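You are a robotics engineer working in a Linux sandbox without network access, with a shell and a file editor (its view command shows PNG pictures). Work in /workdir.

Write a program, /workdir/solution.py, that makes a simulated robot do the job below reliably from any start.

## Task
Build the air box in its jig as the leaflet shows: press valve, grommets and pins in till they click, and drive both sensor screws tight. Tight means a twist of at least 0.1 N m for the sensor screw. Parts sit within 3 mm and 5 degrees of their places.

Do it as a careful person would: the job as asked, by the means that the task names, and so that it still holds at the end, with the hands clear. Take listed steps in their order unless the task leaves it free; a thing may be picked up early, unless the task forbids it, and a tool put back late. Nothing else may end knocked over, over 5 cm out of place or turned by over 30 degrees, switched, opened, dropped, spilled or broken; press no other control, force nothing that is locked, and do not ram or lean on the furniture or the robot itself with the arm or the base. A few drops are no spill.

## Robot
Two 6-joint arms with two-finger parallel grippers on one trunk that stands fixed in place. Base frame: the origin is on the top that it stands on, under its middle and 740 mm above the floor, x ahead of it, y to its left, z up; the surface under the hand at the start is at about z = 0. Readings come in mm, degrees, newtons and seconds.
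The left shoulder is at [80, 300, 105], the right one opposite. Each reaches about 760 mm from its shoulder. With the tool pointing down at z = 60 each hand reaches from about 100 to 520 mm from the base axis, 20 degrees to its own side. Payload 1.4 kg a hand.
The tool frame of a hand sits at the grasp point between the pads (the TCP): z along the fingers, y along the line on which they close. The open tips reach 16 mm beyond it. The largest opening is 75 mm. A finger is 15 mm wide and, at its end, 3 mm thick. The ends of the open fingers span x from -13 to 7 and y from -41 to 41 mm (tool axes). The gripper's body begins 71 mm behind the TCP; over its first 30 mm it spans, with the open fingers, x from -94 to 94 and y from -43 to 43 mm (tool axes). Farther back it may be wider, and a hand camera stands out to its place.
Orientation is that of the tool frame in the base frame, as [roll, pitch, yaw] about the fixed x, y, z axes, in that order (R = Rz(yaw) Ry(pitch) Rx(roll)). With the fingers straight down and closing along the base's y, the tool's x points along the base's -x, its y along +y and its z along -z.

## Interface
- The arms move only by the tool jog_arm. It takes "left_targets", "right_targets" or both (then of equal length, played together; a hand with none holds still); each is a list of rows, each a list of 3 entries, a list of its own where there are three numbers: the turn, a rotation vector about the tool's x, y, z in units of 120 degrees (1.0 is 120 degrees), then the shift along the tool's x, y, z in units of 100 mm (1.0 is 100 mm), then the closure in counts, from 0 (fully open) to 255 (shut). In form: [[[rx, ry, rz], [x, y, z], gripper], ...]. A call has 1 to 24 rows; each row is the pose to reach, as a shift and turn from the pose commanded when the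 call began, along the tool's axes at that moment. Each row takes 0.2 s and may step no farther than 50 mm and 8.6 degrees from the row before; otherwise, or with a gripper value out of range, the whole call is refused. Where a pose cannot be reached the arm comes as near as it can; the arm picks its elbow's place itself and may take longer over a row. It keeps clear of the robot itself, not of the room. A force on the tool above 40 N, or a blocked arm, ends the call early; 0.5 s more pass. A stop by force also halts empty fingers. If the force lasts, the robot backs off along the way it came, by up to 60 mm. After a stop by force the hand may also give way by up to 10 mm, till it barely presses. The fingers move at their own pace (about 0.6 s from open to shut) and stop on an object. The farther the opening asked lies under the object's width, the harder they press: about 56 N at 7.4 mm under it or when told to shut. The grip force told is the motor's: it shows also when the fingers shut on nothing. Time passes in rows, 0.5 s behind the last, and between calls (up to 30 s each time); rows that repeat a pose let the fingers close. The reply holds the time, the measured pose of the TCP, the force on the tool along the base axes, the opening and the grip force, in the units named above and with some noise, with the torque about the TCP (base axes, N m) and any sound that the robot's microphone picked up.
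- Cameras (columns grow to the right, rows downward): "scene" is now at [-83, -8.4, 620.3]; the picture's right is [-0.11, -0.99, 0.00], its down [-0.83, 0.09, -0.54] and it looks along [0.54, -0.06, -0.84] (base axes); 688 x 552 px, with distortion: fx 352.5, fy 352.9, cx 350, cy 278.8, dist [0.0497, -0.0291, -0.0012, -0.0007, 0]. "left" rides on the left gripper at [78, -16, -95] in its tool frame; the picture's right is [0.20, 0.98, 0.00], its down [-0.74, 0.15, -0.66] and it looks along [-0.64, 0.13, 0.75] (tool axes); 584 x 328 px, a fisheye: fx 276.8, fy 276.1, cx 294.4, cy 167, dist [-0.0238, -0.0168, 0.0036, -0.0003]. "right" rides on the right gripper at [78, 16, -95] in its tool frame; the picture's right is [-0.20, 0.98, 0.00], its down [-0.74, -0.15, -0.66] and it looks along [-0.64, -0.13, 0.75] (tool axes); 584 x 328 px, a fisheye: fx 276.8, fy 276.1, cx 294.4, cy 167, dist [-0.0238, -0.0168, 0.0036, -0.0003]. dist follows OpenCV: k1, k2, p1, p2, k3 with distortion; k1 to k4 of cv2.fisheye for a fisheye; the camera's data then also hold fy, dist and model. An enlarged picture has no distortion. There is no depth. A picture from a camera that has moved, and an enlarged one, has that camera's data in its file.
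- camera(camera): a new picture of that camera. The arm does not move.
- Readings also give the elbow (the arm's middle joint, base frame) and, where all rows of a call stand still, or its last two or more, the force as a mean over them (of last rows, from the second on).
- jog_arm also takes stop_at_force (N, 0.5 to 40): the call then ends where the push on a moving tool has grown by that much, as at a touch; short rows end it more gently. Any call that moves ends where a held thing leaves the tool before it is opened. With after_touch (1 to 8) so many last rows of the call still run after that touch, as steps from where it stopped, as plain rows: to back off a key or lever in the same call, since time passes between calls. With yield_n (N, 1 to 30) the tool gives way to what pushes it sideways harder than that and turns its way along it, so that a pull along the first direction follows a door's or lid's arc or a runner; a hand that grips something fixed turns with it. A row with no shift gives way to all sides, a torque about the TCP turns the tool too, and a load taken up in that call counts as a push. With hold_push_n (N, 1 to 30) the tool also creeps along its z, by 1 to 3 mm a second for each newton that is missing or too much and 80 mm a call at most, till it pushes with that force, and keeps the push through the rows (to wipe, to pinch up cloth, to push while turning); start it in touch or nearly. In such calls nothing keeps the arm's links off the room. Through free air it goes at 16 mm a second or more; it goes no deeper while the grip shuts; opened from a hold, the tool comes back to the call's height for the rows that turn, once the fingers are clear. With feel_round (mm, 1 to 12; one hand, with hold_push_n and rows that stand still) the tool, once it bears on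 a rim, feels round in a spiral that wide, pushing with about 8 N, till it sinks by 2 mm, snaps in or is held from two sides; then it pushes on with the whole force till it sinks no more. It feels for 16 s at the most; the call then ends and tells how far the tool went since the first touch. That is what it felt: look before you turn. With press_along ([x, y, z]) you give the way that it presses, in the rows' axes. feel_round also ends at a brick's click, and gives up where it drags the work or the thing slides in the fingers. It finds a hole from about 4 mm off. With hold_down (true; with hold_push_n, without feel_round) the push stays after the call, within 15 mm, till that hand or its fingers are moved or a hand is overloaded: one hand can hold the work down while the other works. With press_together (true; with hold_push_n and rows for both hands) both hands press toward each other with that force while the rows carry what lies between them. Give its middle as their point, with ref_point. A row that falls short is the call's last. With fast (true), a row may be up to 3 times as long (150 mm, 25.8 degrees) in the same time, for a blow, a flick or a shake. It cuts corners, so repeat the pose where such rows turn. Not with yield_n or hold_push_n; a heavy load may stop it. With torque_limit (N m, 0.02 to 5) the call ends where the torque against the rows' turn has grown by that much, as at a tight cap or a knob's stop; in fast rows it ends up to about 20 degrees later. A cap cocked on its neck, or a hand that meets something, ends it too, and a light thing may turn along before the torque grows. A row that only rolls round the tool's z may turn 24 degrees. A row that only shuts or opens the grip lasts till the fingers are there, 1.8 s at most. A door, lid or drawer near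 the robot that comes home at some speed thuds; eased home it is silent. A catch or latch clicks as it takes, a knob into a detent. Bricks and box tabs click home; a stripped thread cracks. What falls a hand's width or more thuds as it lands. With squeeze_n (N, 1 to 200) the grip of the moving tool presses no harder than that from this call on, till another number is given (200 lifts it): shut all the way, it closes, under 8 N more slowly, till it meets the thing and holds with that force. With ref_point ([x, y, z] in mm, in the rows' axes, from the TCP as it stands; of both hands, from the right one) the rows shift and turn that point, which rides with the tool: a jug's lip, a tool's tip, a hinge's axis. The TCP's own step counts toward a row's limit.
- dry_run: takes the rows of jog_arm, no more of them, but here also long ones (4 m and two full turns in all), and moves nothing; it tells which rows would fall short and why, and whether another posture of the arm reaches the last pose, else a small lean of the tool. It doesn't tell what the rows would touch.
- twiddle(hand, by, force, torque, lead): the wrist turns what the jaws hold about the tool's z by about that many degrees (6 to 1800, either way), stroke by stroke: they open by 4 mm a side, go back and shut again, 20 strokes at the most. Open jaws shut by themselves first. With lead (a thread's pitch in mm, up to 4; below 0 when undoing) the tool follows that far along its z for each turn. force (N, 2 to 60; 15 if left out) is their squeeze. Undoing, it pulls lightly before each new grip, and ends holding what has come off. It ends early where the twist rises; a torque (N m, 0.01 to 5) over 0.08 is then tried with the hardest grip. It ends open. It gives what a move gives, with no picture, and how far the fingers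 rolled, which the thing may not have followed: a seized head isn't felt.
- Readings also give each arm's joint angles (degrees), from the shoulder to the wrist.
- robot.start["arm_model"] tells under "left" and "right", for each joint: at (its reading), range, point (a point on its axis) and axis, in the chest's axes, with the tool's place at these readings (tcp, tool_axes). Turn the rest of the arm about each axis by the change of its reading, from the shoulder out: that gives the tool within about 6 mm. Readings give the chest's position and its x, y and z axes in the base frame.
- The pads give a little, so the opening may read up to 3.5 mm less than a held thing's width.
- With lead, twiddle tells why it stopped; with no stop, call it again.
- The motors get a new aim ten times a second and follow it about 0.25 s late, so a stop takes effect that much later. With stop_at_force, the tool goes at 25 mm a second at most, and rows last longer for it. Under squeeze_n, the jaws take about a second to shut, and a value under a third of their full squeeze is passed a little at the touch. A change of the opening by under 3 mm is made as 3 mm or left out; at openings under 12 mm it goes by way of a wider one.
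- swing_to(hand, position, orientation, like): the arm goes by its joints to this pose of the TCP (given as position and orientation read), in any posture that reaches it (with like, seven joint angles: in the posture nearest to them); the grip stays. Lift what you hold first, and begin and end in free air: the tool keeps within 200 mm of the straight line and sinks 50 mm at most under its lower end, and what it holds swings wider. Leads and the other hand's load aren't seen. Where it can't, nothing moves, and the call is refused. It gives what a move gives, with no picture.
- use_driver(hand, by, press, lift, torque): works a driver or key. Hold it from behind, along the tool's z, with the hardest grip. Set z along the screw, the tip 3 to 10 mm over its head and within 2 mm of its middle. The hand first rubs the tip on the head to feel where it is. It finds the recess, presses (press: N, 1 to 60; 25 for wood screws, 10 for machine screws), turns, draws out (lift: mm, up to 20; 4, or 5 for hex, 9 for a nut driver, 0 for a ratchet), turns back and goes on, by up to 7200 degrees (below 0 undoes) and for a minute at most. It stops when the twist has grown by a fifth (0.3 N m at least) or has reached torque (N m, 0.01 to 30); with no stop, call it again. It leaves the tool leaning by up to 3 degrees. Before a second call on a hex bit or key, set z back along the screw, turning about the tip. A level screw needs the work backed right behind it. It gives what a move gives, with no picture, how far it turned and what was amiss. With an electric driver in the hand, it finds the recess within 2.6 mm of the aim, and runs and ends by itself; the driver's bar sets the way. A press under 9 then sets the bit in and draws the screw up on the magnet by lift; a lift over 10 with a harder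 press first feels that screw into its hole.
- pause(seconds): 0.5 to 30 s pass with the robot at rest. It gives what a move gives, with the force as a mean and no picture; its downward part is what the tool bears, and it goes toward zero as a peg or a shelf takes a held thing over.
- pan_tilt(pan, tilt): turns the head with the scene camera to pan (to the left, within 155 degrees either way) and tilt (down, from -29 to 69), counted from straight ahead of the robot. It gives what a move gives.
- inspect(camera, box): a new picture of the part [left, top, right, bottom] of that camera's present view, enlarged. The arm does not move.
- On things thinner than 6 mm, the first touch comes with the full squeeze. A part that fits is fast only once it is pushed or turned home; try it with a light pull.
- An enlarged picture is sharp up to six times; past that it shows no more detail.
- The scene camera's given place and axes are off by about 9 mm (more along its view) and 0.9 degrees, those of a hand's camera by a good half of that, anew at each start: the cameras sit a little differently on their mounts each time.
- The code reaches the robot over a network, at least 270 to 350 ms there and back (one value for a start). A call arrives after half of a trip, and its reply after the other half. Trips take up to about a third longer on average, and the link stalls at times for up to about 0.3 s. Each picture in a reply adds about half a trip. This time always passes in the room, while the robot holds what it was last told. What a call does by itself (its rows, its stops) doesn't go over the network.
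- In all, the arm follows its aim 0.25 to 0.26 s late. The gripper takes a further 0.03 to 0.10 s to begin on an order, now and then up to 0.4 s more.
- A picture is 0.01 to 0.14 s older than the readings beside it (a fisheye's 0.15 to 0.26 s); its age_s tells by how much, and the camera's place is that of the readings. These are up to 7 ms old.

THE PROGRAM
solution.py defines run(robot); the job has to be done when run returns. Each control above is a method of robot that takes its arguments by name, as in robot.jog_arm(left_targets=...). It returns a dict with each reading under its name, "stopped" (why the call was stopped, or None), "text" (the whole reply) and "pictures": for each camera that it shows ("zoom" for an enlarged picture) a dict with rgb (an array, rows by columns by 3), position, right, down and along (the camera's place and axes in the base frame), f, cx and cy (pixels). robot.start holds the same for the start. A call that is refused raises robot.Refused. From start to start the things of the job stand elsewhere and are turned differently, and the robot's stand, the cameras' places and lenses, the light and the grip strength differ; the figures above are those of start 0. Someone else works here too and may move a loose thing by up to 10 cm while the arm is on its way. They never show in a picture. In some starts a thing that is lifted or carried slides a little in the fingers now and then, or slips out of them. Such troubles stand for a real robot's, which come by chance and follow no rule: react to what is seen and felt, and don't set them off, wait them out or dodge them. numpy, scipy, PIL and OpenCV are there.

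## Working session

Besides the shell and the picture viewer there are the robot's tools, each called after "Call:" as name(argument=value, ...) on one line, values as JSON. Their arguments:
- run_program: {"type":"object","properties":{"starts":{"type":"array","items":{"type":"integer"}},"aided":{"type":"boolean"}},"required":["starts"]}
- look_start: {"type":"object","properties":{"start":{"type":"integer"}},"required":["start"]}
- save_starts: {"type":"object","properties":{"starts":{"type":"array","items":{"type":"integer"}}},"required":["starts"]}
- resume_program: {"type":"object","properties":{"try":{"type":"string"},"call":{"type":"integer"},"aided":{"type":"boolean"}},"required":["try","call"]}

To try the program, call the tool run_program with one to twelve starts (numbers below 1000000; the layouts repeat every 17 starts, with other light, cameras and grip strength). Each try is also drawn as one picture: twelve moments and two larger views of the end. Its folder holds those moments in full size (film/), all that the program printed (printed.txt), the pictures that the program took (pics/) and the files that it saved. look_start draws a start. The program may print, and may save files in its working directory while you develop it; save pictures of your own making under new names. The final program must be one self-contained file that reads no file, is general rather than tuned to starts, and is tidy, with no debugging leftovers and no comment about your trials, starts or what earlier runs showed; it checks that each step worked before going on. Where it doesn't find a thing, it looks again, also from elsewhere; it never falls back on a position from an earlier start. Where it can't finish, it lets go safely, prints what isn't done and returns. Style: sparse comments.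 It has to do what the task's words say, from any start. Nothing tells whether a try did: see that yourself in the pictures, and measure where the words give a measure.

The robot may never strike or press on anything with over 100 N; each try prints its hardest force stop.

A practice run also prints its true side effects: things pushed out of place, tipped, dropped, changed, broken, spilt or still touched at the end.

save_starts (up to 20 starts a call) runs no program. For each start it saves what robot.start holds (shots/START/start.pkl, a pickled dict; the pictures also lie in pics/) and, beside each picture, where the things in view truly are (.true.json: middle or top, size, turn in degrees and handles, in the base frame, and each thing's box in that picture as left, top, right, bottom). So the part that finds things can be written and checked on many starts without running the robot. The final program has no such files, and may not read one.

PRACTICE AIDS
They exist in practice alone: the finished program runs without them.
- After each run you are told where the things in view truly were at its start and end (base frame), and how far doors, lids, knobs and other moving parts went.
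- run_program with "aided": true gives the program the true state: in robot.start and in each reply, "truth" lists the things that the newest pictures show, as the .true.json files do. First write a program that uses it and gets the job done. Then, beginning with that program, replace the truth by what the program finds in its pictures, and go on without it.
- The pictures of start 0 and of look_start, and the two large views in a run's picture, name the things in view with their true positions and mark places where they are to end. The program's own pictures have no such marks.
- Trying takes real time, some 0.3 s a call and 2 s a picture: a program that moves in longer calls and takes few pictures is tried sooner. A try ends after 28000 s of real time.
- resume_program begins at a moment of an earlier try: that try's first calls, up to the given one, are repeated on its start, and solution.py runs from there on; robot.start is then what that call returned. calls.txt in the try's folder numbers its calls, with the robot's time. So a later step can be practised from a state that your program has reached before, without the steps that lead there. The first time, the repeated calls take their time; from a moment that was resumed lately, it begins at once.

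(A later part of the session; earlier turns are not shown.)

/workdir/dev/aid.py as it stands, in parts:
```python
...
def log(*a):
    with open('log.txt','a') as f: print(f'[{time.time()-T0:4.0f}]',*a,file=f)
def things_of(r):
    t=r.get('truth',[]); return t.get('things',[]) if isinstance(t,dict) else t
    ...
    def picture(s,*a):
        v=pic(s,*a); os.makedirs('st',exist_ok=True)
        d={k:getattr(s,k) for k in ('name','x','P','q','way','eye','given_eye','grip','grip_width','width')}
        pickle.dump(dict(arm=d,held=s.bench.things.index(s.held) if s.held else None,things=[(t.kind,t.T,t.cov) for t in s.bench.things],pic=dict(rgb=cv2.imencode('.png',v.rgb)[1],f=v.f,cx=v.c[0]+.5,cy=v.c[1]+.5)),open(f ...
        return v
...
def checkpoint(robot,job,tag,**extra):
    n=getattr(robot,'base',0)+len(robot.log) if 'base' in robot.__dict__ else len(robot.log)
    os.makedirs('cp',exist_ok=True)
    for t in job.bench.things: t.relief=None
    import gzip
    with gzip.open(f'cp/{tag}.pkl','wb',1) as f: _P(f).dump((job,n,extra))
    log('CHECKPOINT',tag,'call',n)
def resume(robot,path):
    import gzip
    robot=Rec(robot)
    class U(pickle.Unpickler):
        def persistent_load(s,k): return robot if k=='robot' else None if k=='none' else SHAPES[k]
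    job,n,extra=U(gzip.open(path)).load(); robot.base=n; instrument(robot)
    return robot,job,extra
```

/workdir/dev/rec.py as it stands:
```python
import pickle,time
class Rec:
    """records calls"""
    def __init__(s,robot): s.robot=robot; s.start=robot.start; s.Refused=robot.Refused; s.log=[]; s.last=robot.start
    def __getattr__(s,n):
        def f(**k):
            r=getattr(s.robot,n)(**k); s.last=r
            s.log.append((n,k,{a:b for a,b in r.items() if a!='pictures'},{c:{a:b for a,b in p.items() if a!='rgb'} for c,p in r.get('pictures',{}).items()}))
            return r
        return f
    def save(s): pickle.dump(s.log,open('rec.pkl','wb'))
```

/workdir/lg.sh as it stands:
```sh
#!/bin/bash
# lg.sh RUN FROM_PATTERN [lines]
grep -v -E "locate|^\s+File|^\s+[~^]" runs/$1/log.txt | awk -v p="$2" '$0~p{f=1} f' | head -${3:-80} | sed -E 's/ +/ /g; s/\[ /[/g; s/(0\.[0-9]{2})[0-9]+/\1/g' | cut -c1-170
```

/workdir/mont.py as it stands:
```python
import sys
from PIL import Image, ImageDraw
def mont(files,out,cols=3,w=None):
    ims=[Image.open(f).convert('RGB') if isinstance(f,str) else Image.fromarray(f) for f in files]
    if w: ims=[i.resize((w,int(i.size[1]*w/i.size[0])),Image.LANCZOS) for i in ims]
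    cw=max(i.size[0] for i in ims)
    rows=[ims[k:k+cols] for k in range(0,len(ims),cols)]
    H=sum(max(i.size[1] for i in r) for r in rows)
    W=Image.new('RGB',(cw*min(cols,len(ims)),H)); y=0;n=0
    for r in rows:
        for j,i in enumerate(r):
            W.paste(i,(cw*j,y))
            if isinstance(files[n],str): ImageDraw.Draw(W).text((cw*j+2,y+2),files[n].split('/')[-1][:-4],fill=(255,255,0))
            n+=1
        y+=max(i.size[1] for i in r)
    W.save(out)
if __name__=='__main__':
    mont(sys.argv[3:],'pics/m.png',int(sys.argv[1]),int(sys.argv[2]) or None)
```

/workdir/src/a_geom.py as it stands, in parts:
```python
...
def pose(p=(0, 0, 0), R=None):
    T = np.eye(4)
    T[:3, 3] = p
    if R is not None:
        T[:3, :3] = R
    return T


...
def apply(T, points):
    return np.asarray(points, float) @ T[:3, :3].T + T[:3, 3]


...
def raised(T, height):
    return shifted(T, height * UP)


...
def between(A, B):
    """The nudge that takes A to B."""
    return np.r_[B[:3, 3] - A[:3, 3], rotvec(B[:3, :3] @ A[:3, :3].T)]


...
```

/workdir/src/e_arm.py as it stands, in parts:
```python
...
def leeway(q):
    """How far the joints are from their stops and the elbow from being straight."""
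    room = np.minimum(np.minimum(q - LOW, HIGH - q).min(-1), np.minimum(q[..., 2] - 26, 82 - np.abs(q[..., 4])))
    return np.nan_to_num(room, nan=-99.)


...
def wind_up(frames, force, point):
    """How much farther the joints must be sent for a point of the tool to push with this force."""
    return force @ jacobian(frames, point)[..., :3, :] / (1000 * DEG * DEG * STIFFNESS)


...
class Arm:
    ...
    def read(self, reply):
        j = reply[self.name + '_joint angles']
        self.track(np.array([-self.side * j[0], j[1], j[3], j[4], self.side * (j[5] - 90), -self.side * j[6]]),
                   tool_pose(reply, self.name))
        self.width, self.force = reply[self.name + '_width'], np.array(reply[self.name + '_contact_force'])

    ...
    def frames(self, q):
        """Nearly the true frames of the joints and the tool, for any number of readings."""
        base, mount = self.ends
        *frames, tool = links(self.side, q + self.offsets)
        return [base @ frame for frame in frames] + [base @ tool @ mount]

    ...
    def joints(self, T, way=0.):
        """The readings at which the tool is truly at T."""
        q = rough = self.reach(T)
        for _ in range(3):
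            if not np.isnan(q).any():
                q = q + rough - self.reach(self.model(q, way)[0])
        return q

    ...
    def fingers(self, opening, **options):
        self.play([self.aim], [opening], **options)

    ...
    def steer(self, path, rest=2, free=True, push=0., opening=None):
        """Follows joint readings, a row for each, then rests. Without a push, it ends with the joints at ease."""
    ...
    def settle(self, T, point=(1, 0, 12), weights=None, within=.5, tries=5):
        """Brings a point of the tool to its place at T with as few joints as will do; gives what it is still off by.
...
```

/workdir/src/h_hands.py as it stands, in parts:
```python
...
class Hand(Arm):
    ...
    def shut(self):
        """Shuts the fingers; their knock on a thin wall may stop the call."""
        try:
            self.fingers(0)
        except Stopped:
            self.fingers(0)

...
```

Call:
run_program(starts=[17,27,53,60], aided=true)

```text
start 17: the program ran to its end; ended at 202 s after 90 calls; force stops 0; side effects: none; picture: runs/020_start17/film.png
truly, at the start (base frame, mm): compact housing middle [482.0, 195.0, 35.0], turned -90.0 degrees; panel filter middle [528.0, -109.0, 29.0], turned -89.0 degrees; compact cover middle [487.0, -422.0, 39.0], turned -98.0 degrees; plug-in sensor middle [190.0, -193.0, 24.0], turned -86.0 degrees; drain valve middle [319.0, -26.0, 21.0], turned -154.0 degrees; mount grommet middle [475.0, -13.0, 11.0], turned 75.0 degrees; mount grommet middle [89.0, 7.0, 11.0], turned -38.0 degrees; mount grommet middle [109.0, 159.0, 11.0], turned 82.0 degrees; locking pin middle [279.0, 29.0, 20.0], turned 41.0 degrees; locking pin middle [230.0, 165.0, 8.0], turned 93.0 degrees; locking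 pin middle [329.0, 382.0, 8.0], turned 110.0 degrees; locking pin middle [370.0, 110.0, 8.0], turned 27.0 degrees; sensor screw middle [460.0, -265.0, 4.0], turned 12.0 degrees; stubby screwdriver middle [296.0, -455.0, 66.0], turned -87.0 degrees; notebook middle [700.0, 400.0, 7.0], turned -81.0 degrees; leaflet middle [742.0, -65.0, 133.0], turned -93.0 degrees
truly, at the end (base frame, mm): compact housing middle [441.0, 88.0, 44.0], turned -79.0 degrees; panel filter middle [528.0, -114.0, 29.0], turned -86.0 degrees; compact cover middle [487.0, -422.0, 39.0], turned -98.0 degrees; plug-in sensor middle [190.0, -193.0, 24.0], turned -86.0 degrees; drain valve middle [79.0, -543.0, 9.0], turned 149.0 degrees; mount grommet middle [445.0, -31.0, 11.0], turned 48.0 degrees; mount grommet middle [89.0, 7.0, 11.0], turned -38.0 degrees; mount grommet middle [109.0, 159.0, 11.0], turned 82.0 degrees; locking pin middle [148.0, -580.0, 8.0], turned -180.0 degrees; locking pin middle [230.0, 165.0, 8.0], turned 93.0 degrees; locking pin middle [329.0, 382.0, 8.0], turned 110.0 degrees; locking pin middle [361.0, 106.0, 8.0], turned -154.0 degrees; sensor screw middle [173.0, -413.0, 4.0], turned -73.0 degrees; leaflet middle [742.0, -65.0, 133.0], turned -93.0 degrees

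start 27: the program ran to its end; ended at 774 s after 375 calls; force stops 0; side effects: none; picture: runs/020_start27/film.png
truly, at the start (base frame, mm): compact housing middle [464.0, 220.0, 35.0], turned -92.0 degrees; panel filter middle [527.0, -58.0, 29.0], turned -180.0 degrees; compact cover middle [506.0, -460.0, 39.0], turned -165.0 degrees; plug-in sensor middle [299.0, -159.0, 36.0], turned 6.0 degrees; drain valve middle [288.0, -91.0, 21.0], turned 94.0 degrees; mount grommet middle [321.0, 409.0, 11.0], turned 59.0 degrees; mount grommet middle [379.0, -2.0, 23.0], turned -74.0 degrees; mount grommet middle [226.0, 58.0, 11.0], turned 172.0 degrees; locking pin middle [223.0, 344.0, 8.0], turned -147.0 degrees; locking pin middle [222.0, 220.0, 8.0], turned -18.0 degrees; locking pin middle [200.0, 257.0, 8.0], turned 96.0 degrees; locking pin middle [274.0, 334.0, 8.0], turned -16.0 degrees; sensor screw middle [111.0, -7.0, 4.0], turned 100.0 degrees; sensor screw middle [431.0, -288.0, 4.0], turned 133.0 degrees; stubby screwdriver middle [296.0, -455.0, 66.0], turned -87.0 degrees; notebook middle [700.0, 400.0, 7.0], turned -81.0 degrees
truly, at the end (base frame, mm): compact housing middle [337.0, -99.0, 47.0], turned -89.0 degrees; panel filter middle [335.0, -98.0, 66.0], turned -89.0 degrees; compact cover middle [335.0, -98.0, 115.0], turned -89.0 degrees; plug-in sensor middle [337.0, -62.0, 164.0], turned -85.0 degrees; drain valve middle [77.0, -633.0, 9.0], turned 45.0 degrees; mount grommet middle [321.0, 409.0, 11.0], turned 59.0 degrees; mount grommet middle [158.0, -620.0, 11.0], turned -119.0 degrees; mount grommet middle [226.0, 58.0, 11.0], turned 172.0 degrees; locking pin middle [255.0, -40.0, 87.0], turned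 150.0 degrees; locking pin middle [220.0, 218.0, 8.0], turned -105.0 degrees; locking pin middle [416.0, -158.0, 88.0], turned 60.0 degrees; locking pin middle [274.0, 334.0, 8.0], turned -16.0 degrees; sensor screw middle [111.0, -7.0, 4.0], turned 100.0 degrees; sensor screw middle [431.0, -288.0, 4.0], turned 133.0 degrees; stubby screwdriver middle [296.0, -455.0, 66.0], turned -87.0 degrees; leaflet middle [752.0, -83.0, 133.0], turned -89.0 degrees

start 53: the program ran to its end; ended at 356 s after 170 calls; force stops 0; side effects: ab screw is still touched; picture: runs/020_start53/film.png
truly, at the start (base frame, mm): compact housing middle [482.0, 95.0, 35.0], turned -90.0 degrees; panel filter middle [515.0, -200.0, 29.0], turned 173.0 degrees; compact cover middle [495.0, -563.0, 39.0], turned 176.0 degrees; plug-in sensor middle [255.0, -156.0, 36.0], turned 83.0 degrees; drain valve middle [351.0, -34.0, 9.0], turned -47.0 degrees; mount grommet middle [85.0, 87.0, 11.0], turned -66.0 degrees; mount grommet middle [85.0, -2.0, 11.0], turned 173.0 degrees; mount grommet middle [118.0, -54.0, 11.0], turned -170.0 degrees; locking pin middle [164.0, -137.0, 8.0], turned -137.0 degrees; locking pin middle [228.0, 25.0, 8.0], turned 67.0 degrees; locking pin middle [222.0, -58.0, 8.0], turned 67.0 degrees; locking pin middle [326.0, -192.0, 20.0], turned 152.0 degrees; sensor screw middle [380.0, -196.0, 16.0], turned -28.0 degrees; sensor screw middle [189.0, -327.0, 4.0], turned -174.0 degrees; stubby screwdriver middle [296.0, -555.0, 66.0], turned -87.0 degrees; notebook middle [700.0, 300.0, 7.0], turned -81.0 degrees
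truly, at the end (base frame, mm): compact housing middle [482.0, 95.0, 35.0], turned -90.0 degrees; panel filter middle [515.0, -199.0, 29.0], turned 173.0 degrees; compact cover middle [335.0, -200.0, 63.0], turned -90.0 degrees; plug-in sensor middle [329.0, -171.0, 89.0], turned -90.0 degrees; drain valve middle [351.0, -34.0, 9.0], turned -47.0 degrees; mount grommet middle [85.0, 87.0, 11.0], turned -66.0 degrees; mount grommet middle [85.0, -2.0, 11.0], turned 173.0 degrees; mount grommet middle [118.0, -54.0, 11.0], turned -170.0 degrees; locking pin middle [164.0, -137.0, 8.0], turned -137.0 degrees; locking pin middle [228.0, 25.0, 8.0], turned 67.0 degrees; locking pin middle [222.0, -58.0, 8.0], turned 67.0 degrees; locking pin middle [167.0, -64.0, 8.0], turned -180.0 degrees; sensor screw middle [335.0, -195.0, 94.0], turned -105.0 degrees; sensor screw middle [189.0, -327.0, 4.0], turned -174.0 degrees; leaflet middle [737.0, -125.0, 133.0], turned -87.0 degrees

start 60: the program ran to its end; ended at 134 s after 57 calls; force stops 0; side effects: none; picture: runs/020_start60/film.png
truly, at the start (base frame, mm): compact housing middle [432.0, 145.0, 35.0], turned -90.0 degrees; panel filter middle [486.0, -272.0, 29.0], turned 104.0 degrees; compact cover middle [437.0, -510.0, 39.0], turned 168.0 degrees; plug-in sensor middle [265.0, -173.0, 36.0], turned 124.0 degrees; drain valve middle [237.0, -41.0, 21.0], turned -110.0 degrees; mount grommet middle [329.0, 334.0, 11.0], turned 8.0 degrees; mount grommet middle [476.0, -117.0, 11.0], turned 174.0 degrees; mount grommet middle [70.0, 133.0, 11.0], turned -34.0 degrees; locking pin middle [304.0, -73.0, 20.0], turned 176.0 degrees; locking pin middle [143.0, 1.0, 8.0], turned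 9.0 degrees; locking pin middle [470.0, -19.0, 8.0], turned -175.0 degrees; locking pin middle [342.0, -22.0, 20.0], turned -17.0 degrees; sensor screw middle [272.0, -109.0, 16.0], turned 44.0 degrees; sensor screw middle [180.0, -234.0, 4.0], turned -110.0 degrees; stubby screwdriver middle [246.0, -505.0, 66.0], turned -87.0 degrees; notebook middle [650.0, 350.0, 7.0], turned -81.0 degrees
truly, at the end (base frame, mm): compact housing middle [432.0, 145.0, 35.0], turned -90.0 degrees; panel filter middle [486.0, -272.0, 29.0], turned 104.0 degrees; compact cover middle [437.0, -510.0, 39.0], turned 168.0 degrees; plug-in sensor middle [101.0, -541.0, 24.0], turned -91.0 degrees; drain valve middle [241.0, -25.0, 23.0], turned 165.0 degrees; mount grommet middle [329.0, 334.0, 11.0], turned 8.0 degrees; mount grommet middle [476.0, -117.0, 11.0], turned 174.0 degrees; mount grommet middle [70.0, 133.0, 11.0], turned -34.0 degrees; locking pin middle [304.0, -73.0, 20.0], turned 176.0 degrees; locking pin middle [143.0, 1.0, 8.0], turned 9.0 degrees; locking pin middle [470.0, -19.0, 8.0], turned -175.0 degrees; locking pin middle [342.0, -22.0, 20.0], turned -17.0 degrees; sensor screw middle [272.0, -109.0, 16.0], turned 44.0 degrees; sensor screw middle [180.0, -234.0, 4.0], turned -110.0 degrees
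```

```bash
cd /workdir; ./lg.sh 020_start17 "pick left housing" 30; echo; ./lg.sh 020_start60 "pick right valve" 30; echo;  ./lg.sh 020_start27 "done_cover" 120
```

```text
[124] pick left housing k 2 at [481.27 195.55 34.9 ] call 77
[130] see housing d [-0.08 -0.4 -0.33 0.06 -0.15 0.1 ] sup (0.81, 492)
[131] settle 0.77
[134] settle 1.88
[139] grip d [1.76 -0.39 0.65 0.54 0.3 0.01] sup 0.72 w 3.6
[145] TEXT ['stopped in row 11 (left hand): the held thing left the tool; the commanded pose is now the measured one']
[145] ^^^^^^^^^^^^^^^^^^^^^^^^^^^^^^^^^^^^^^^^
 self.steer(path, rest=3, opening=opening)
 self.play(aims, None if opening is None else [opening] * len(aims))
 self.call('jog_arm', **{self.name + '_targets': targets}, **options)
 try: call(s,control,**k)
 raise Stopped(reply['stopped'] or 'out of reach')
eng.Stopped: stopped in row 11 (left hand): the held thing left the tool; the commanded pose is now the measured one


[71] pick right valve k 34 at [237. -41. 21.] call 44
[85] see valve d [-0.27 -0.12 -0. -0.03 -0.3 0.01] sup (0.84, 245)
[88] settle 0.24
[90] settle 0.76
[93] lution.py", line 36, in run
 job.clear_jig(); cover=b.one("cover")
 hand, T = self.fetch(part, lambda ground: [
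 (release, 0, 30) for release, rest in self.stops(part, ground) if np.allclose(release, rest)])
 hand.pick(part, k)
 log('pick',s.name,part.kind,'k',k,'at',part.middle,'call',len(robot.log)); return pk(s,part,k)
 raise Lost(part)
eng.Lost: the valve is not where it was


[403] CHECKPOINT done_cover3 call 225
[408] pick left pin k 22 at [223. 344. 8.] call 228
[413] see pin d [-0.96 -0.71 -0.02 0.04 -0.07 0.68] sup (0.82, 189)
[415] settle 0.36
[419] settle 1.41
[423] grip d [0.63 0.1 -1.24 -0.08 -2.06 0.11] sup 0.82 w 14.6
[436] grip d [-0.36 0.19 0.7 -0.17 -0.52 0.29] sup 0.86 w 14.6
[453] settle 0.42
[455] grip d [0.06 -0.05 -0.31 0.01 1.15 0. ] sup 0.8 w 14.6
[455] CHECKPOINT over_pin4 call 248
[469] enter left 6.69 off [-0.16 1.21 6.69 0.06 -1.49 0.52] snd call 250
[474] F 4 [-1.93 0.51 3.43 -0.09 -0.91 -0. ] [-5.8 3.7 9.3]
[479] F 8 [-2.89 -0.61 1.48 0.52 -0.35 -0.22] [-4.1 6.7 9.6]
[485] TEXT ['heard: snap']
[485] F 12 [-5.31 -0.45 -3.4 0.29 0.67 -1.2 ] [-1.7 -1. 10.7]
[491] ease [-2.13 -0.23 0.61 0.08 -0.39 -0.42] [0.3 2.4 -2.1]
[491] CHECKPOINT in_pin4 call 254
[496] see pin d [2.59 -1.19 -0.26 0.51 0.77 -0.01] sup (0.76, 115)
[498] placed pin [2.79 -1.02 -0.13 0.5 0.79 0.01] [([255.0, -41.0, 87.0], 150.0, 2), ([222.0, 220.0, 8.0], -18.0, 90), ([200.0, 257.0, 8.0], 96.0, 90), ([274.0, 334.0, 8.
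[498] CHECKPOINT done_pin4 call 258
[499] setback no way to bring the pin to its place
[500] pick left pin k 20 at [200. 257. 8.] call 258
[506] see pin d [-0.52 -0.94 0.03 -0.38 -0.05 -0.91] sup (0.89, 186)
[509] settle 0.83
[512] settle 1.37
[516] grip d [-0.86 0.2 -0.23 -0.06 -0.48 0.11] sup 0.9 w 14.6
[530] grip d [-0.15 0.02 -0.04 -0.01 0.53 0.03] sup 0.86 w 14.6
[547] settle 1.92
[549] grip d [-0.1 0.05 -0.05 -0.01 1.17 0. ] sup 0.85 w 14.6
[624] settle 2.13
[626] grip d [-0.19 0.02 0.07 -0.01 -0.16 0.02] sup 0.86 w 14.6
[649] settle 1.78
[650] grip d [-0.13 0.02 0.09 0. 0.02 -0.03] sup 0.9 w 14.6
[672] settle 2.7
[672] CHECKPOINT over_pin5 call 300
[680] enter left 9.3 off [-0.25 -0.5 9.3 -0.7 -0.29 -0.22] snd heard: snap call 302
[684] F 4 [-1.06 -0.36 1.14 -0.67 0.63 -0.46] [2.3 -1. 6.9]
[688] F 8 [-2.51 -0.35 0.45 -0.01 0.31 -0.22] [1.3 0. 6.2]
[692] F 12 [-1.37 0.09 -2.48 0.99 0.76 0.02] [-7.9 4. 10.8]
[700] TEXT ['heard: snap']
[700] F 16 [-2.59 0.52 -5.89 0.95 0.93 -0.03] [1.6 0. 12.2]
[715] ease [-1.25 -1.34 0.72 -0.12 0.38 0.16] [7.1 -2.4 1.8]
[715] CHECKPOINT in_pin5 call 307
[725] see pin d [1.04 0.85 0.08 0.14 0.1 -0.01] sup (0.84, 77)
[727] placed pin [0.62 1.02 0.22 0.11 0.04 -0.04] [([255.0, -40.0, 87.0], 150.0, 0), ([220.0, 218.0, 8.0], -105.0, 90), ([416.0, -158.0, 88.0], 60.0, 0), ([274.0, 334.0, 
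[727] CHECKPOINT done_pin5 call 311
[734] pick right sensor k 130 at [136. -528. 23.7] call 315
[738] see sensor d [-3.55 1.49 0.18 -0.63 0.71 -0.25] sup (0.91, 508)
[742] settle 0.6
[744] settle 0.79
[748] grip d [2.29 0.08 -2.45 0.31 0.8 -0.14] sup 0.86 w 34.2
[758] grip d [-1.93 0.01 2.47 -0.09 -2.94 0. ] sup 0.84 w 34.2
[767] settle 1.2
[768] grip d [-0.42 0.01 0.25 -0.05 -0.59 -0.09] sup 0.83 w 34.2
[776] settle 0.73
[778] grip d [-0.07 -0.04 0.2 -0.08 0.24 0.05] sup 0.85 w 34.2
[782] settle 0.46
[783] grip d [-0.09 -0.01 0.1 -0.02 -0.09 -0.06] sup 0.85 w 34.2
[793] settle 0.56
[793] CHECKPOINT over_sensor6 call 350
[803] enter left 22.11 off [1.54 5.03 22.11 3.34 -2.71 0.08] snd call 352
[807] F 4 [1.68 4.22 21.24 2.92 -3.1 0.57] [0.5 -0.8 12.6]
[811] F 8 [1.69 3.71 20.7 2.73 -2.76 0.07] [1.1 -2.4 17.7]
[820] ease [1.8 4.64 22.24 3.42 -2.83 0.28] [-4. -1.4 2.7]
[820] CHECKPOINT in_sensor6 call 355
[838] see sensor d [0. 0. 0. 0. 0. 0.] sup (0.24, 475)
[839] placed sensor [-0.06 -0.16 0.04 0. 0.01 0.01] [([337.0, -62.0, 164.0], -85.0, 0)] call 359
[839] CHECKPOINT done_sensor6 call 359
[839] pick right screw k 42 at [111. -7. 4.] call 359
[847] see screw d [0. 0. 0. 0. 0. 0.] sup (0.22, 70)
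[847] setback the screw is not where it was
[847] pick right screw k 21 at [431. -288. 4.] call 363
[855] see screw d [0. 0. 0. 0. 0. 0.] sup (0.07, 125)
[855] setback the screw is not where it was
[855] pick right screw k 42 at [111. -7. 4.] call 367
[863] see screw d [0. 0. 0. 0. 0. 0.] sup (0.25, 69)
[863] setback the screw is not where it was
[863] pick right screw k 21 at [431. -288. 4.] call 371
[870] see screw d [0. 0. 0. 0. 0. 0.] sup (0.21, 125)
[870] setback the screw is not where it was
[870] Traceback (most recent call last):
 place(robot,job,*st,done)
 tool=hand.aim_at(host,pose(at),depth,push,lift)
UnboundLocalError: cannot access local variable 'hand' where it is not associated with a value
```

```bash
cd /workdir; ./lg.sh 020_start53 "pick right cover" 70
```

```text
[128] pick right cover k 13 at [494.87 -562.82 38.78] call 78
[132] see cover d [-0.3 0.33 -0.02 0.06 0.46 -0.14] sup (0.75, 581)
[135] settle 3.37
[139] settle 2.73
[145] grip d [-0.01 -0.51 0.79 0.01 -0.01 -1.1 ] sup 0.72 w 36.0
[161] grip d [-0.01 0.02 0.04 -0.07 0.01 0.07] sup 0.72 w 36.0
[170] settle 1.41
[175] set_down [335. -200. 26.] call 100
[177] see cover d [-0.09 0.91 -2.75 -0.04 0.17 -0.04] sup (0.69, 582)
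[177] pick right sensor k 172 at [104. -544. 23.7] call 101
[187] see sensor d [-1.61 -0.15 0.58 -0.19 0.18 0.41] sup (0.80, 520)
[188] settle 0.52
[189] settle 0.35
[193] grip d [2.28 -0.42 -1.09 0.49 0.34 -0.11] sup 0.87 w 34.0
[208] grip d [0.11 0.12 -0.02 -0.27 0.22 -0.08] sup 0.86 w 34.0
[212] settle 0.28
[214] grip d [0.09 0.03 -0.15 -0.04 0.13 0.07] sup 0.85 w 34.0
[218] settle 0.44
[219] grip d [0.03 0.02 -0.07 -0.02 0. -0.07] sup 0.84 w 34.0
[226] settle 0.37
[227] grip d [-0.22 0.08 -0.41 -0.06 -1.14 -0.22] sup 0.84 w 34.0
[232] settle 0.42
[232] CHECKPOINT over_sensor1 call 128
[237] enter left 1.37 off [1.25 -0.35 1.37 -0.09 -0.03 -0.13] snd call 130
[239] F 4 [1. -0.17 0.7 0.34 -0.49 0.25] [3.6 2.8 6.1]
[241] F 8 [0.61 0.45 0.58 0.14 -0.18 0.07] [-3.8 -3.5 7.4]
[243] ease [0.93 0.24 1.28 0.12 -0.32 0.03] [0.4 0.3 1.4]
[243] CHECKPOINT in_sensor1 call 133
[247] see sensor d [-0.3 0.24 0.27 0.01 -0.34 -0.43] sup (0.77, 504)
[248] placed sensor [-0.28 0.21 0.29 0.01 -0.32 -0.44] [([328.0, -171.0, 89.0], -90.0, 0)] call 137
[248] CHECKPOINT done_sensor1 call 137
[249] pick right screw k 42 at [180. -616. 4.51] call 137
[255] see screw d [-0.44 -2.25 -0.05 0.02 0.02 6.4 ] sup (0.67, 69)
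[258] settle 0.43
[260] settle 0.99
[264] grip d [0.77 -0.17 0.42 0.14 0.04 0.04] sup 0.72 w 9.5
[277] grip d [0.51 0.04 -0.08 0.02 3.15 0.03] sup 0.76 w 9.5
[283] settle 0.29
[285] grip d [0.13 0.14 -0.04 -0.01 0.3 0.05] sup 0.74 w 9.5
[291] settle 0.36
[292] grip d [1.67 0.2 -2.31 0.01 2.94 0.08] sup 0.73 w 9.5
[302] settle 0.68
[304] grip d [-0.34 0.22 -1.58 -0.11 -3.18 0.03] sup 0.68 w 9.5
[306] settle 0.48
[306] CHECKPOINT over_screw2 call 167
[312] enter left 0.21 off [0.31 0.16 0.21 0.22 -0.39 -0.05] snd call 169
[312] CHECKPOINT in_screw2 call 169
[313] [([335.0, -195.0, 94.0], -105.0, 1), ([189.0, -327.0, 4.0], -174.0, 78)]
```

```bash
cd /workdir; ls runs/020_start53/ov | tail -8; python3 mont.py 3 520 $(ls runs/020_start53/ov/* | tail -6)
```

```text
019_r_look.jpg
020_r_see.jpg
021_r_see.jpg
022_r_look.jpg
023_r_look.jpg
024_r_look.jpg
025_r_look.jpg
026_r_look.jpg
```

View /workdir/pics/m.png

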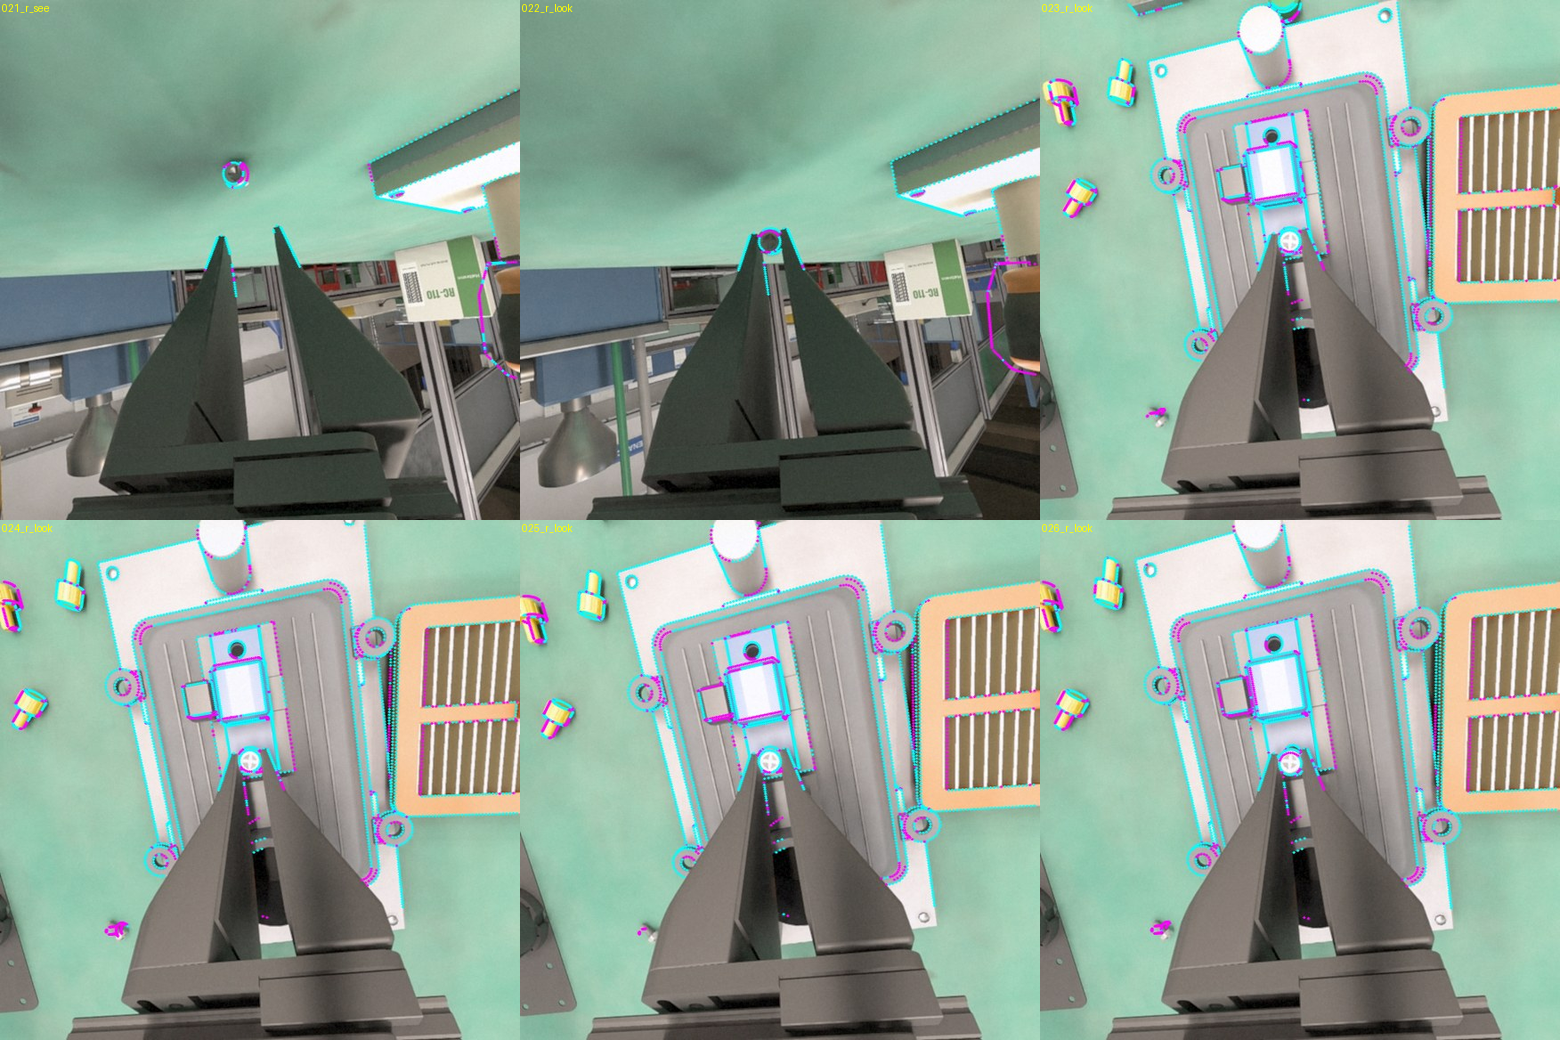

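```bash
cd /workdir; cat > dev/sol_x2.py <<'E'
import sys; sys.path.insert(0,'/workdir/dev')
from aid import *
import traceback
def full(robot,name):
    return [{k:v for k,v in t.items() if k in('centre','yaw','tilt','foot_top_z') or k not in ('name','box','size')} for t in things_of(robot.inspect(camera='scene',box=[0,0,688,552])) if t['name'].endswith(name) and t['centre'][2]>40]
def run(robot):
    robot,job,ex=resume(robot,'/workdir/runs/020_start53/cp/in_screw2.pkl'); b=job.bench; hand=ex['hand']; part=ex['part']
    try:
        log(full(robot,'screw'))
        axis=pose(apply(b.one('cover').T,(*SCREW_HOLES[1],0))*(1,1,0))
        T0=hand.T; log('tool',T0[:3,3],T0[:3,2],T0[:3,0],'q',hand.q)
        def at(a,dz=0): return raised(axis@pose(R=rz(a))@inv(axis)@T0,dz)
        def arc(a0,a1,dz,**k):
            n=math.ceil(abs(a1-a0)/7.5)
            hand.steer([hand.joints(at(a,dz)) for a in np.linspace(a0,a1,n+1)[1:]],**k)
            log('   arc',a1,between(at(a1,dz),hand.T),'F',hand.force,'M',robot.last['right_moment'],'w',hand.width)
        arc(0,-35,-1,free=False)
        log(full(robot,'screw'))
        hand.held=None; dz=0
        for k in range(12):
            hand.fingers(17); arc(-35,35,dz); hand.settle(at(35,dz),tries=1,within=1); hand.shut(); arc(35,-35,dz-1,free=False)
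            log(k,full(robot,'screw'))
            if k in(0,11): v=hand.picture(hand.T[:3,3],30)
        checkpoint(robot,job,'s12',hand=hand,part=part,T0=T0)
    except Exception as e: log(traceback.format_exc()[-900:])
    robot.save()
E
cp dev/sol_x2.py solution.py
```

```text
(no output)
```

Call:
resume_program(try="020_start53", call=169, aided=true)

```text
start 53: the program ran to its end; ended at 506 s after 75 calls; force stops 0; side effects: none; picture: runs/021_start53/film.png
truly, at the start (base frame, mm): compact housing middle [482.0, 95.0, 35.0], turned -90.0 degrees; panel filter middle [515.0, -200.0, 29.0], turned 173.0 degrees; compact cover middle [495.0, -563.0, 39.0], turned 176.0 degrees; plug-in sensor middle [255.0, -156.0, 36.0], turned 83.0 degrees; drain valve middle [351.0, -34.0, 9.0], turned -47.0 degrees; mount grommet middle [85.0, 87.0, 11.0], turned -66.0 degrees; mount grommet middle [85.0, -2.0, 11.0], turned 173.0 degrees; mount grommet middle [118.0, -54.0, 11.0], turned -170.0 degrees; locking pin middle [164.0, -137.0, 8.0], turned -137.0 degrees; locking pin middle [228.0, 25.0, 8.0], turned 67.0 degrees; locking pin middle [222.0, -58.0, 8.0], turned 67.0 degrees; locking pin middle [326.0, -192.0, 20.0], turned 152.0 degrees; sensor screw middle [380.0, -196.0, 16.0], turned -28.0 degrees; sensor screw middle [189.0, -327.0, 4.0], turned -174.0 degrees; stubby screwdriver middle [296.0, -555.0, 66.0], turned -87.0 degrees; notebook middle [700.0, 300.0, 7.0], turned -81.0 degrees
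truly, at the end (base frame, mm): compact housing middle [482.0, 95.0, 35.0], turned -90.0 degrees; panel filter middle [515.0, -199.0, 29.0], turned 173.0 degrees; compact cover middle [335.0, -200.0, 63.0], turned -90.0 degrees; plug-in sensor middle [328.0, -170.0, 89.0], turned -95.0 degrees; drain valve middle [351.0, -34.0, 9.0], turned -47.0 degrees; mount grommet middle [85.0, 87.0, 11.0], turned -66.0 degrees; mount grommet middle [85.0, -2.0, 11.0], turned 173.0 degrees; mount grommet middle [118.0, -54.0, 11.0], turned -170.0 degrees; locking pin middle [164.0, -137.0, 8.0], turned -137.0 degrees; locking pin middle [228.0, 25.0, 8.0], turned 67.0 degrees; locking pin middle [222.0, -58.0, 8.0], turned 67.0 degrees; locking pin middle [167.0, -64.0, 8.0], turned -180.0 degrees; sensor screw middle [329.0, -189.0, 96.0], turned -157.0 degrees; sensor screw middle [189.0, -327.0, 4.0], turned -174.0 degrees; stubby screwdriver middle [296.0, -555.0, 66.0], turned -87.0 degrees; leaflet middle [737.0, -125.0, 133.0], turned -87.0 degrees
```

```bash
cd /workdir; cut -c1-220 runs/021_start53/log.txt; ls runs/021_start53/pics | tail -20
```

```text
[ 261] [{'centre': [335.0, -195.0, 94.0], 'yaw': -105.0, 'tilt': 1, 'foot_top_z': [85.0, 103.0]}]
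[ 261] tool [ 334.72 -203.19  109.41] [ 0.01  0.53 -0.85] [-0.    0.85  0.53] q [ -5.22   3.51 115.89  63.8   31.42  79.8 ]
[ 266]    arc -35 [-4.59  2.35  4.51 -2.23 -4.36  6.84] F [-1.  -0.3 -0.1] M [0.02, -0.06, 0.03] w 9.5
[ 268] [{'centre': [331.0, -193.0, 98.0], 'yaw': -133.0, 'tilt': 6, 'foot_top_z': [88.0, 107.0]}]
[ 275]    arc 35 [ 0.86  0.71  3.9   0.25  0.03 -0.19] F [-0.1  0.9 -0.5] M [0.01, 0.02, -0.03] w 17.3
[ 277]     settle 2.08
[ 286]    arc -35 [-3.2   3.35  4.18 -2.55 -4.43  7.01] F [ 1.8 -1.8  3.2] M [-0.06, 0.04, 0.05] w 8.5
[ 287] 0 [{'centre': [334.0, -192.0, 97.0], 'yaw': 154.0, 'tilt': 32, 'foot_top_z': [86.0, 108.0]}]
[ 298]    arc 35 [-1.02 -0.52  0.48  0.11  0.51 -0.41] F [0.1 1.3 0.7] M [-0.02, 0.02, -0.03] w 17.3
[ 300]     settle 1.61
[ 308]    arc -35 [-5.    3.11  1.44 -2.69 -4.19  7.25] F [-1.3  0.5  0.1] M [0.02, 0.0, 0.07] w 0.0
[ 309] 1 [{'centre': [329.0, -189.0, 96.0], 'yaw': -148.0, 'tilt': 70, 'foot_top_z': [87.0, 105.0]}]
[ 318]    arc 35 [ 1.54  1.8   0.45  0.49 -0.27 -0.35] F [-0.8 -0.1  0.6] M [-0.03, -0.03, -0.07] w 17.0
[ 323]     settle 1.84
[ 331]    arc -35 [-3.42  2.92  1.27 -3.01 -4.28  7.06] F [-0.9 -0.4  0.7] M [-0.04, 0.02, 0.06] w 0.0
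[ 332] 2 [{'centre': [330.0, -190.0, 96.0], 'yaw': -152.0, 'tilt': 67, 'foot_top_z': [86.0, 105.0]}]
[ 340]    arc 35 [ 2.96 -0.28 -0.53  0.22 -0.49 -0.22] F [-1.5 -1.6 -0.2] M [0.03, 0.0, -0.04] w 17.0
[ 342]     settle 1.21
[ 349]    arc -35 [-4.47  3.02  1.04 -2.76 -4.08  6.99] F [ 0.5 -0.4 -0.5] M [0.0, 0.0, 0.04] w 0.0
[ 350] 3 [{'centre': [331.0, -190.0, 96.0], 'yaw': -152.0, 'tilt': 67, 'foot_top_z': [86.0, 105.0]}]
[ 358]    arc 35 [ 0.44 -0.47  0.04  0.06 -0.38 -0.22] F [-1.6  1.6  0.4] M [-0.01, 0.01, -0.02] w 17.0
[ 358]     settle 0.69
[ 365]    arc -35 [-4.82  1.94  0.89 -2.79 -3.92  7.02] F [-1.3 -1.5  1.1] M [0.0, -0.01, 0.07] w 0.0
[ 367] 4 [{'centre': [330.0, -190.0, 96.0], 'yaw': -154.0, 'tilt': 68, 'foot_top_z': [86.0, 105.0]}]
[ 376]    arc 35 [-1.07 -0.26  0.14  0.12  0.37 -0.37] F [-4.9  0.7 -0.8] M [-0.02, -0.06, 0.01] w 17.0
[ 378]     settle 1.02
[ 385]    arc -35 [-3.71  2.42  1.21 -3.14 -4.32  7.07] F [-0.7 -0.5  0.7] M [0.01, -0.01, 0.05] w 0.0
[ 386] 5 [{'centre': [330.0, -191.0, 95.0], 'yaw': -146.0, 'tilt': 67, 'foot_top_z': [86.0, 105.0]}]
[ 394]    arc 35 [ 3.58 -0.5  -0.63  0.02 -0.6  -0.3 ] F [-0.1  0.8  0. ] M [-0.03, -0.02, 0.04] w 17.0
[ 397]     settle 0.7
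[ 404]    arc -35 [-5.16  2.6   0.9  -2.94 -3.95  7.14] F [-0.3 -0.3  0.5] M [0.01, -0.02, 0.04] w 0.0
[ 405] 6 [{'centre': [330.0, -190.0, 96.0], 'yaw': -154.0, 'tilt': 68, 'foot_top_z': [86.0, 105.0]}]
[ 413]    arc 35 [ 1.5   0.05 -0.35  0.09 -0.06 -0.05] F [0.2 0.9 1.3] M [-0.08, 0.06, 0.06] w 17.0
[ 415]     settle 1.1
[ 421]    arc -35 [-5.85  3.02  0.8  -2.71 -4.03  6.83] F [-0.3 -1.3  0.6] M [0.03, -0.03, 0.07] w 0.0
[ 422] 7 [{'centre': [331.0, -190.0, 96.0], 'yaw': -153.0, 'tilt': 68, 'foot_top_z': [86.0, 105.0]}]
[ 429]    arc 35 [-2.17  0.07  0.21 -0.08  0.39 -0.6 ] F [-1.2 -0.2  0.2] M [0.02, -0.02, -0.07] w 17.0
[ 432]     settle 2.29
[ 439]    arc -35 [-2.28  2.07  1.63 -3.22 -4.56  6.84] F [-1.2 -0.9  1. ] M [0.04, -0.04, 0.06] w 0.0
[ 440] 8 [{'centre': [330.0, -190.0, 96.0], 'yaw': -156.0, 'tilt': 68, 'foot_top_z': [86.0, 105.0]}]
[ 447]    arc 35 [ 0.44 -1.7   0.36 -0.11 -0.35 -0.28] F [-0.2  0.5  0.2] M [-0.04, 0.0, -0.04] w 17.0
[ 450]     settle 0.56
[ 455]    arc -35 [-3.32  2.66  2.89 -3.02 -4.41  6.86] F [-1.7 -0.7  0. ] M [0.0, -0.01, 0.03] w 0.0
[ 456] 9 [{'centre': [329.0, -190.0, 96.0], 'yaw': -169.0, 'tilt': 68, 'foot_top_z': [85.0, 106.0]}]
[ 461]    arc 35 [ 0.58 -1.62  0.08 -0.15 -0.23 -0.27] F [-0.3  0.1  0.6] M [-0.06, 0.02, 0.03] w 17.0
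[ 464]     settle 0.75
[ 470]    arc -35 [-3.33  3.35  2.73 -2.78 -4.27  6.85] F [-0.9 -0.6 -0.2] M [0.02, -0.04, 0.06] w 0.0
[ 471] 10 [{'centre': [330.0, -190.0, 96.0], 'yaw': -167.0, 'tilt': 69, 'foot_top_z': [85.0, 106.0]}]
[ 478]    arc 35 [-0.1  -0.42  0.3  -0.22  0.3   0.02] F [-0.7  0.2 -0.7] M [-0.01, 0.04, -0.02] w 17.0
[ 478]     settle 0.58
[ 483]    arc -35 [-3.85  3.47  2.86 -2.95 -4.53  7.05] F [-0.5  0.2  0.8] M [-0.04, -0.02, 0.06] w 0.0
[ 484] 11 [{'centre': [329.0, -189.0, 96.0], 'yaw': -157.0, 'tilt': 74, 'foot_top_z': [87.0, 106.0]}]
[ 485] CHECKPOINT s12 call 244
234_zoom.json
234_zoom.png
240_zoom.json
240_zoom.png
246_zoom.json
246_zoom.png
253_zoom.json
253_zoom.png
259_zoom.json
259_zoom.png
266_zoom.json
266_zoom.png
272_zoom.json
272_zoom.png
279_zoom.json
279_zoom.png
284_zoom.json
284_zoom.png
285_zoom.json
285_zoom.png
```

```bash
cd /workdir; python3 - <<'E'
s=open('dev/sol_x2.py').read()
a=s.index("        arc(0,-35,-1,free=False)"); b=s.index("        checkpoint(robot,job,'s12'")
s=s[:a]+"""        def turn(a0,a1,dz,f=5):
            n=math.ceil(abs(a1-a0)/5)
            path=[hand.joints(at(a,dz)) for a in np.linspace(a0,a1,n+1)[1:]]
            assert leeway(np.array(path)).min()>1
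            hand.steer(path,free=False,rest=1,push=wind_up(hand.frames(path[-1]),-f*UP,apply(hand.T,PAD)))
            log('   turn',a1,between(at(a1,dz),hand.T),'F',hand.force,'M',robot.last['right_moment'],'w',hand.width)
            hand.steer([hand.q],rest=0,free=False)
        turn(0,-18,0)
        log(full(robot,'screw'))
        hand.held=None; dz=-1
        for k in range(7):
            hand.fingers(17); log('  opened',full(robot,'screw')); arc(-18,50,dz); hand.settle(at(50,dz),tries=2,within=.8); hand.shut(); turn(50,-18,dz)
            log(k,full(robot,'screw'))
            if k in(0,6): v=hand.picture(hand.T[:3,3],30)
"""+s[b:]
open('dev/sol_x2.py','w').write(s)
E
cp dev/sol_x2.py solution.py
```

```text
(no output)
```

Call:
resume_program(try="020_start53", call=169, aided=true)

```text
start 53: the program ran to its end; ended at 370 s after 10 calls; force stops 0; side effects: ab sensor is still touched; picture: runs/022_start53/film.png
truly, at the start (base frame, mm): compact housing middle [482.0, 95.0, 35.0], turned -90.0 degrees; panel filter middle [515.0, -200.0, 29.0], turned 173.0 degrees; compact cover middle [495.0, -563.0, 39.0], turned 176.0 degrees; plug-in sensor middle [255.0, -156.0, 36.0], turned 83.0 degrees; drain valve middle [351.0, -34.0, 9.0], turned -47.0 degrees; mount grommet middle [85.0, 87.0, 11.0], turned -66.0 degrees; mount grommet middle [85.0, -2.0, 11.0], turned 173.0 degrees; mount grommet middle [118.0, -54.0, 11.0], turned -170.0 degrees; locking pin middle [164.0, -137.0, 8.0], turned -137.0 degrees; locking pin middle [228.0, 25.0, 8.0], turned 67.0 degrees; locking pin middle [222.0, -58.0, 8.0], turned 67.0 degrees; locking pin middle [326.0, -192.0, 20.0], turned 152.0 degrees; sensor screw middle [380.0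, -196.0, 16.0], turned -28.0 degrees; sensor screw middle [189.0, -327.0, 4.0], turned -174.0 degrees; stubby screwdriver middle [296.0, -555.0, 66.0], turned -87.0 degrees; notebook middle [700.0, 300.0, 7.0], turned -81.0 degrees
truly, at the end (base frame, mm): compact housing middle [482.0, 95.0, 35.0], turned -90.0 degrees; panel filter middle [515.0, -199.0, 29.0], turned 173.0 degrees; compact cover middle [335.0, -200.0, 63.0], turned -90.0 degrees; plug-in sensor middle [329.0, -171.0, 89.0], turned -85.0 degrees; drain valve middle [351.0, -34.0, 9.0], turned -47.0 degrees; mount grommet middle [85.0, 87.0, 11.0], turned -66.0 degrees; mount grommet middle [85.0, -2.0, 11.0], turned 173.0 degrees; mount grommet middle [118.0, -54.0, 11.0], turned -170.0 degrees; locking pin middle [164.0, -137.0, 8.0], turned -137.0 degrees; locking pin middle [228.0, 25.0, 8.0], turned 67.0 degrees; locking pin middle [222.0, -58.0, 8.0], turned 67.0 degrees; locking pin middle [167.0, -64.0, 8.0], turned -180.0 degrees; sensor screw middle [336.0, -195.0, 94.0], turned 38.0 degrees; sensor screw middle [189.0, -327.0, 4.0], turned -174.0 degrees; stubby screwdriver middle [296.0, -555.0, 66.0], turned -87.0 degrees; leaflet middle [737.0, -125.0, 133.0], turned -87.0 degrees
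```

```bash
cd /workdir; cut -c1-220 runs/022_start53/log.txt
```

```text
[   4] [{'centre': [335.0, -195.0, 94.0], 'yaw': -105.0, 'tilt': 1, 'foot_top_z': [85.0, 103.0]}]
[   4] tool [ 334.72 -203.19  109.41] [ 0.01  0.53 -0.85] [-0.    0.85  0.53] q [ -5.22   3.51 115.89  63.8   31.42  79.8 ]
[   8]    turn -18 [-0.56 -0.87 -0.96 -0.78 -0.59  0.8 ] F [ 4.5 -0.5  5.4] M [-0.02, 0.04, 0.07] w 9.5
[  12] [{'centre': [335.0, -195.0, 94.0], 'yaw': -122.0, 'tilt': 1, 'foot_top_z': [85.0, 103.0]}]
[  15]   opened [{'centre': [335.0, -195.0, 94.0], 'yaw': -122.0, 'tilt': 1, 'foot_top_z': [85.0, 103.0]}]
[  21]    arc 50 [ 8.47 -0.86 -1.83 -0.23 -3.6   0.14] F [ 0.  -0.1  1.6] M [-0.08, 0.05, 0.01] w 17.3
[  26]     settle 9.2
[  28] Traceback (most recent call last):
  File "solution.py", line 28, in run
    hand.fingers(17); log('  opened',full(robot,'screw')); arc(-18,50,dz); hand.settle(at(50,dz),tries=2,within=.8); hand.shut(); turn(50,-18,dz)
                                                                                                                                  ~~~~^^^^^^^^^^^
  File "solution.py", line 20, in turn
    assert leeway(np.array(path)).min()>1
           ^^^^^^^^^^^^^^^^^^^^^^^^^^^^^^
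AssertionError
```

```bash
cd /workdir; sed -i 's/arc(-18,50,dz); hand.settle(at(50,dz)/arc(-18,35,dz); hand.settle(at(35,dz)/; s/turn(50,-18,dz)/turn(35,-18,dz)/; s/range(7)/range(14)/; s/k in(0,6)/k in(0,13)/; s/; log(.  opened.,full(robot,.screw.))//; s/hand.fingers(17)/hand.fingers(19)/' dev/sol_x2.py; cp dev/sol_x2.py solution.py
```

```text
(no output)
```

Call:
resume_program(try="020_start53", call=169, aided=true)

```text
start 53: the program ran to its end; ended at 559 s after 114 calls; force stops 0; side effects: ab sensor is still touched; ab screw is still touched; ab cover is still touched; picture: runs/023_start53/film.png
truly, at the start (base frame, mm): compact housing middle [482.0, 95.0, 35.0], turned -90.0 degrees; panel filter middle [515.0, -200.0, 29.0], turned 173.0 degrees; compact cover middle [495.0, -563.0, 39.0], turned 176.0 degrees; plug-in sensor middle [255.0, -156.0, 36.0], turned 83.0 degrees; drain valve middle [351.0, -34.0, 9.0], turned -47.0 degrees; mount grommet middle [85.0, 87.0, 11.0], turned -66.0 degrees; mount grommet middle [85.0, -2.0, 11.0], turned 173.0 degrees; mount grommet middle [118.0, -54.0, 11.0], turned -170.0 degrees; locking pin middle [164.0, -137.0, 8.0], turned -137.0 degrees; locking pin middle [228.0, 25.0, 8.0], turned 67.0 degrees; locking pin middle [222.0, -58.0, 8.0], turned 67.0 degrees; locking pin middle [326.0, -192.0, 20.0], turned 152.0 degrees; sensor screw middle [380.0, -196.0, 16.0], turned -28.0 degrees; sensor screw middle [189.0, -327.0, 4.0], turned -174.0 degrees; stubby screwdriver middle [296.0, -555.0, 66.0], turned -87.0 degrees; notebook middle [700.0, 300.0, 7.0], turned -81.0 degrees
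truly, at the end (base frame, mm): compact housing middle [482.0, 95.0, 35.0], turned -90.0 degrees; panel filter middle [515.0, -199.0, 29.0], turned 173.0 degrees; compact cover middle [335.0, -200.0, 63.0], turned -90.0 degrees; plug-in sensor middle [328.0, -170.0, 89.0], turned -92.0 degrees; drain valve middle [351.0, -34.0, 9.0], turned -47.0 degrees; mount grommet middle [85.0, 87.0, 11.0], turned -66.0 degrees; mount grommet middle [85.0, -2.0, 11.0], turned 173.0 degrees; mount grommet middle [118.0, -54.0, 11.0], turned -170.0 degrees; locking pin middle [164.0, -137.0, 8.0], turned -137.0 degrees; locking pin middle [228.0, 25.0, 8.0], turned 67.0 degrees; locking pin middle [222.0, -58.0, 8.0], turned 67.0 degrees; locking pin middle [167.0, -64.0, 8.0], turned -180.0 degrees; sensor screw middle [335.0, -195.0, 92.0], turned -89.0 degrees; sensor screw middle [189.0, -327.0, 4.0], turned -174.0 degrees; stubby screwdriver middle [296.0, -555.0, 66.0], turned -87.0 degrees; leaflet middle [737.0, -125.0, 133.0], turned -87.0 degrees
```

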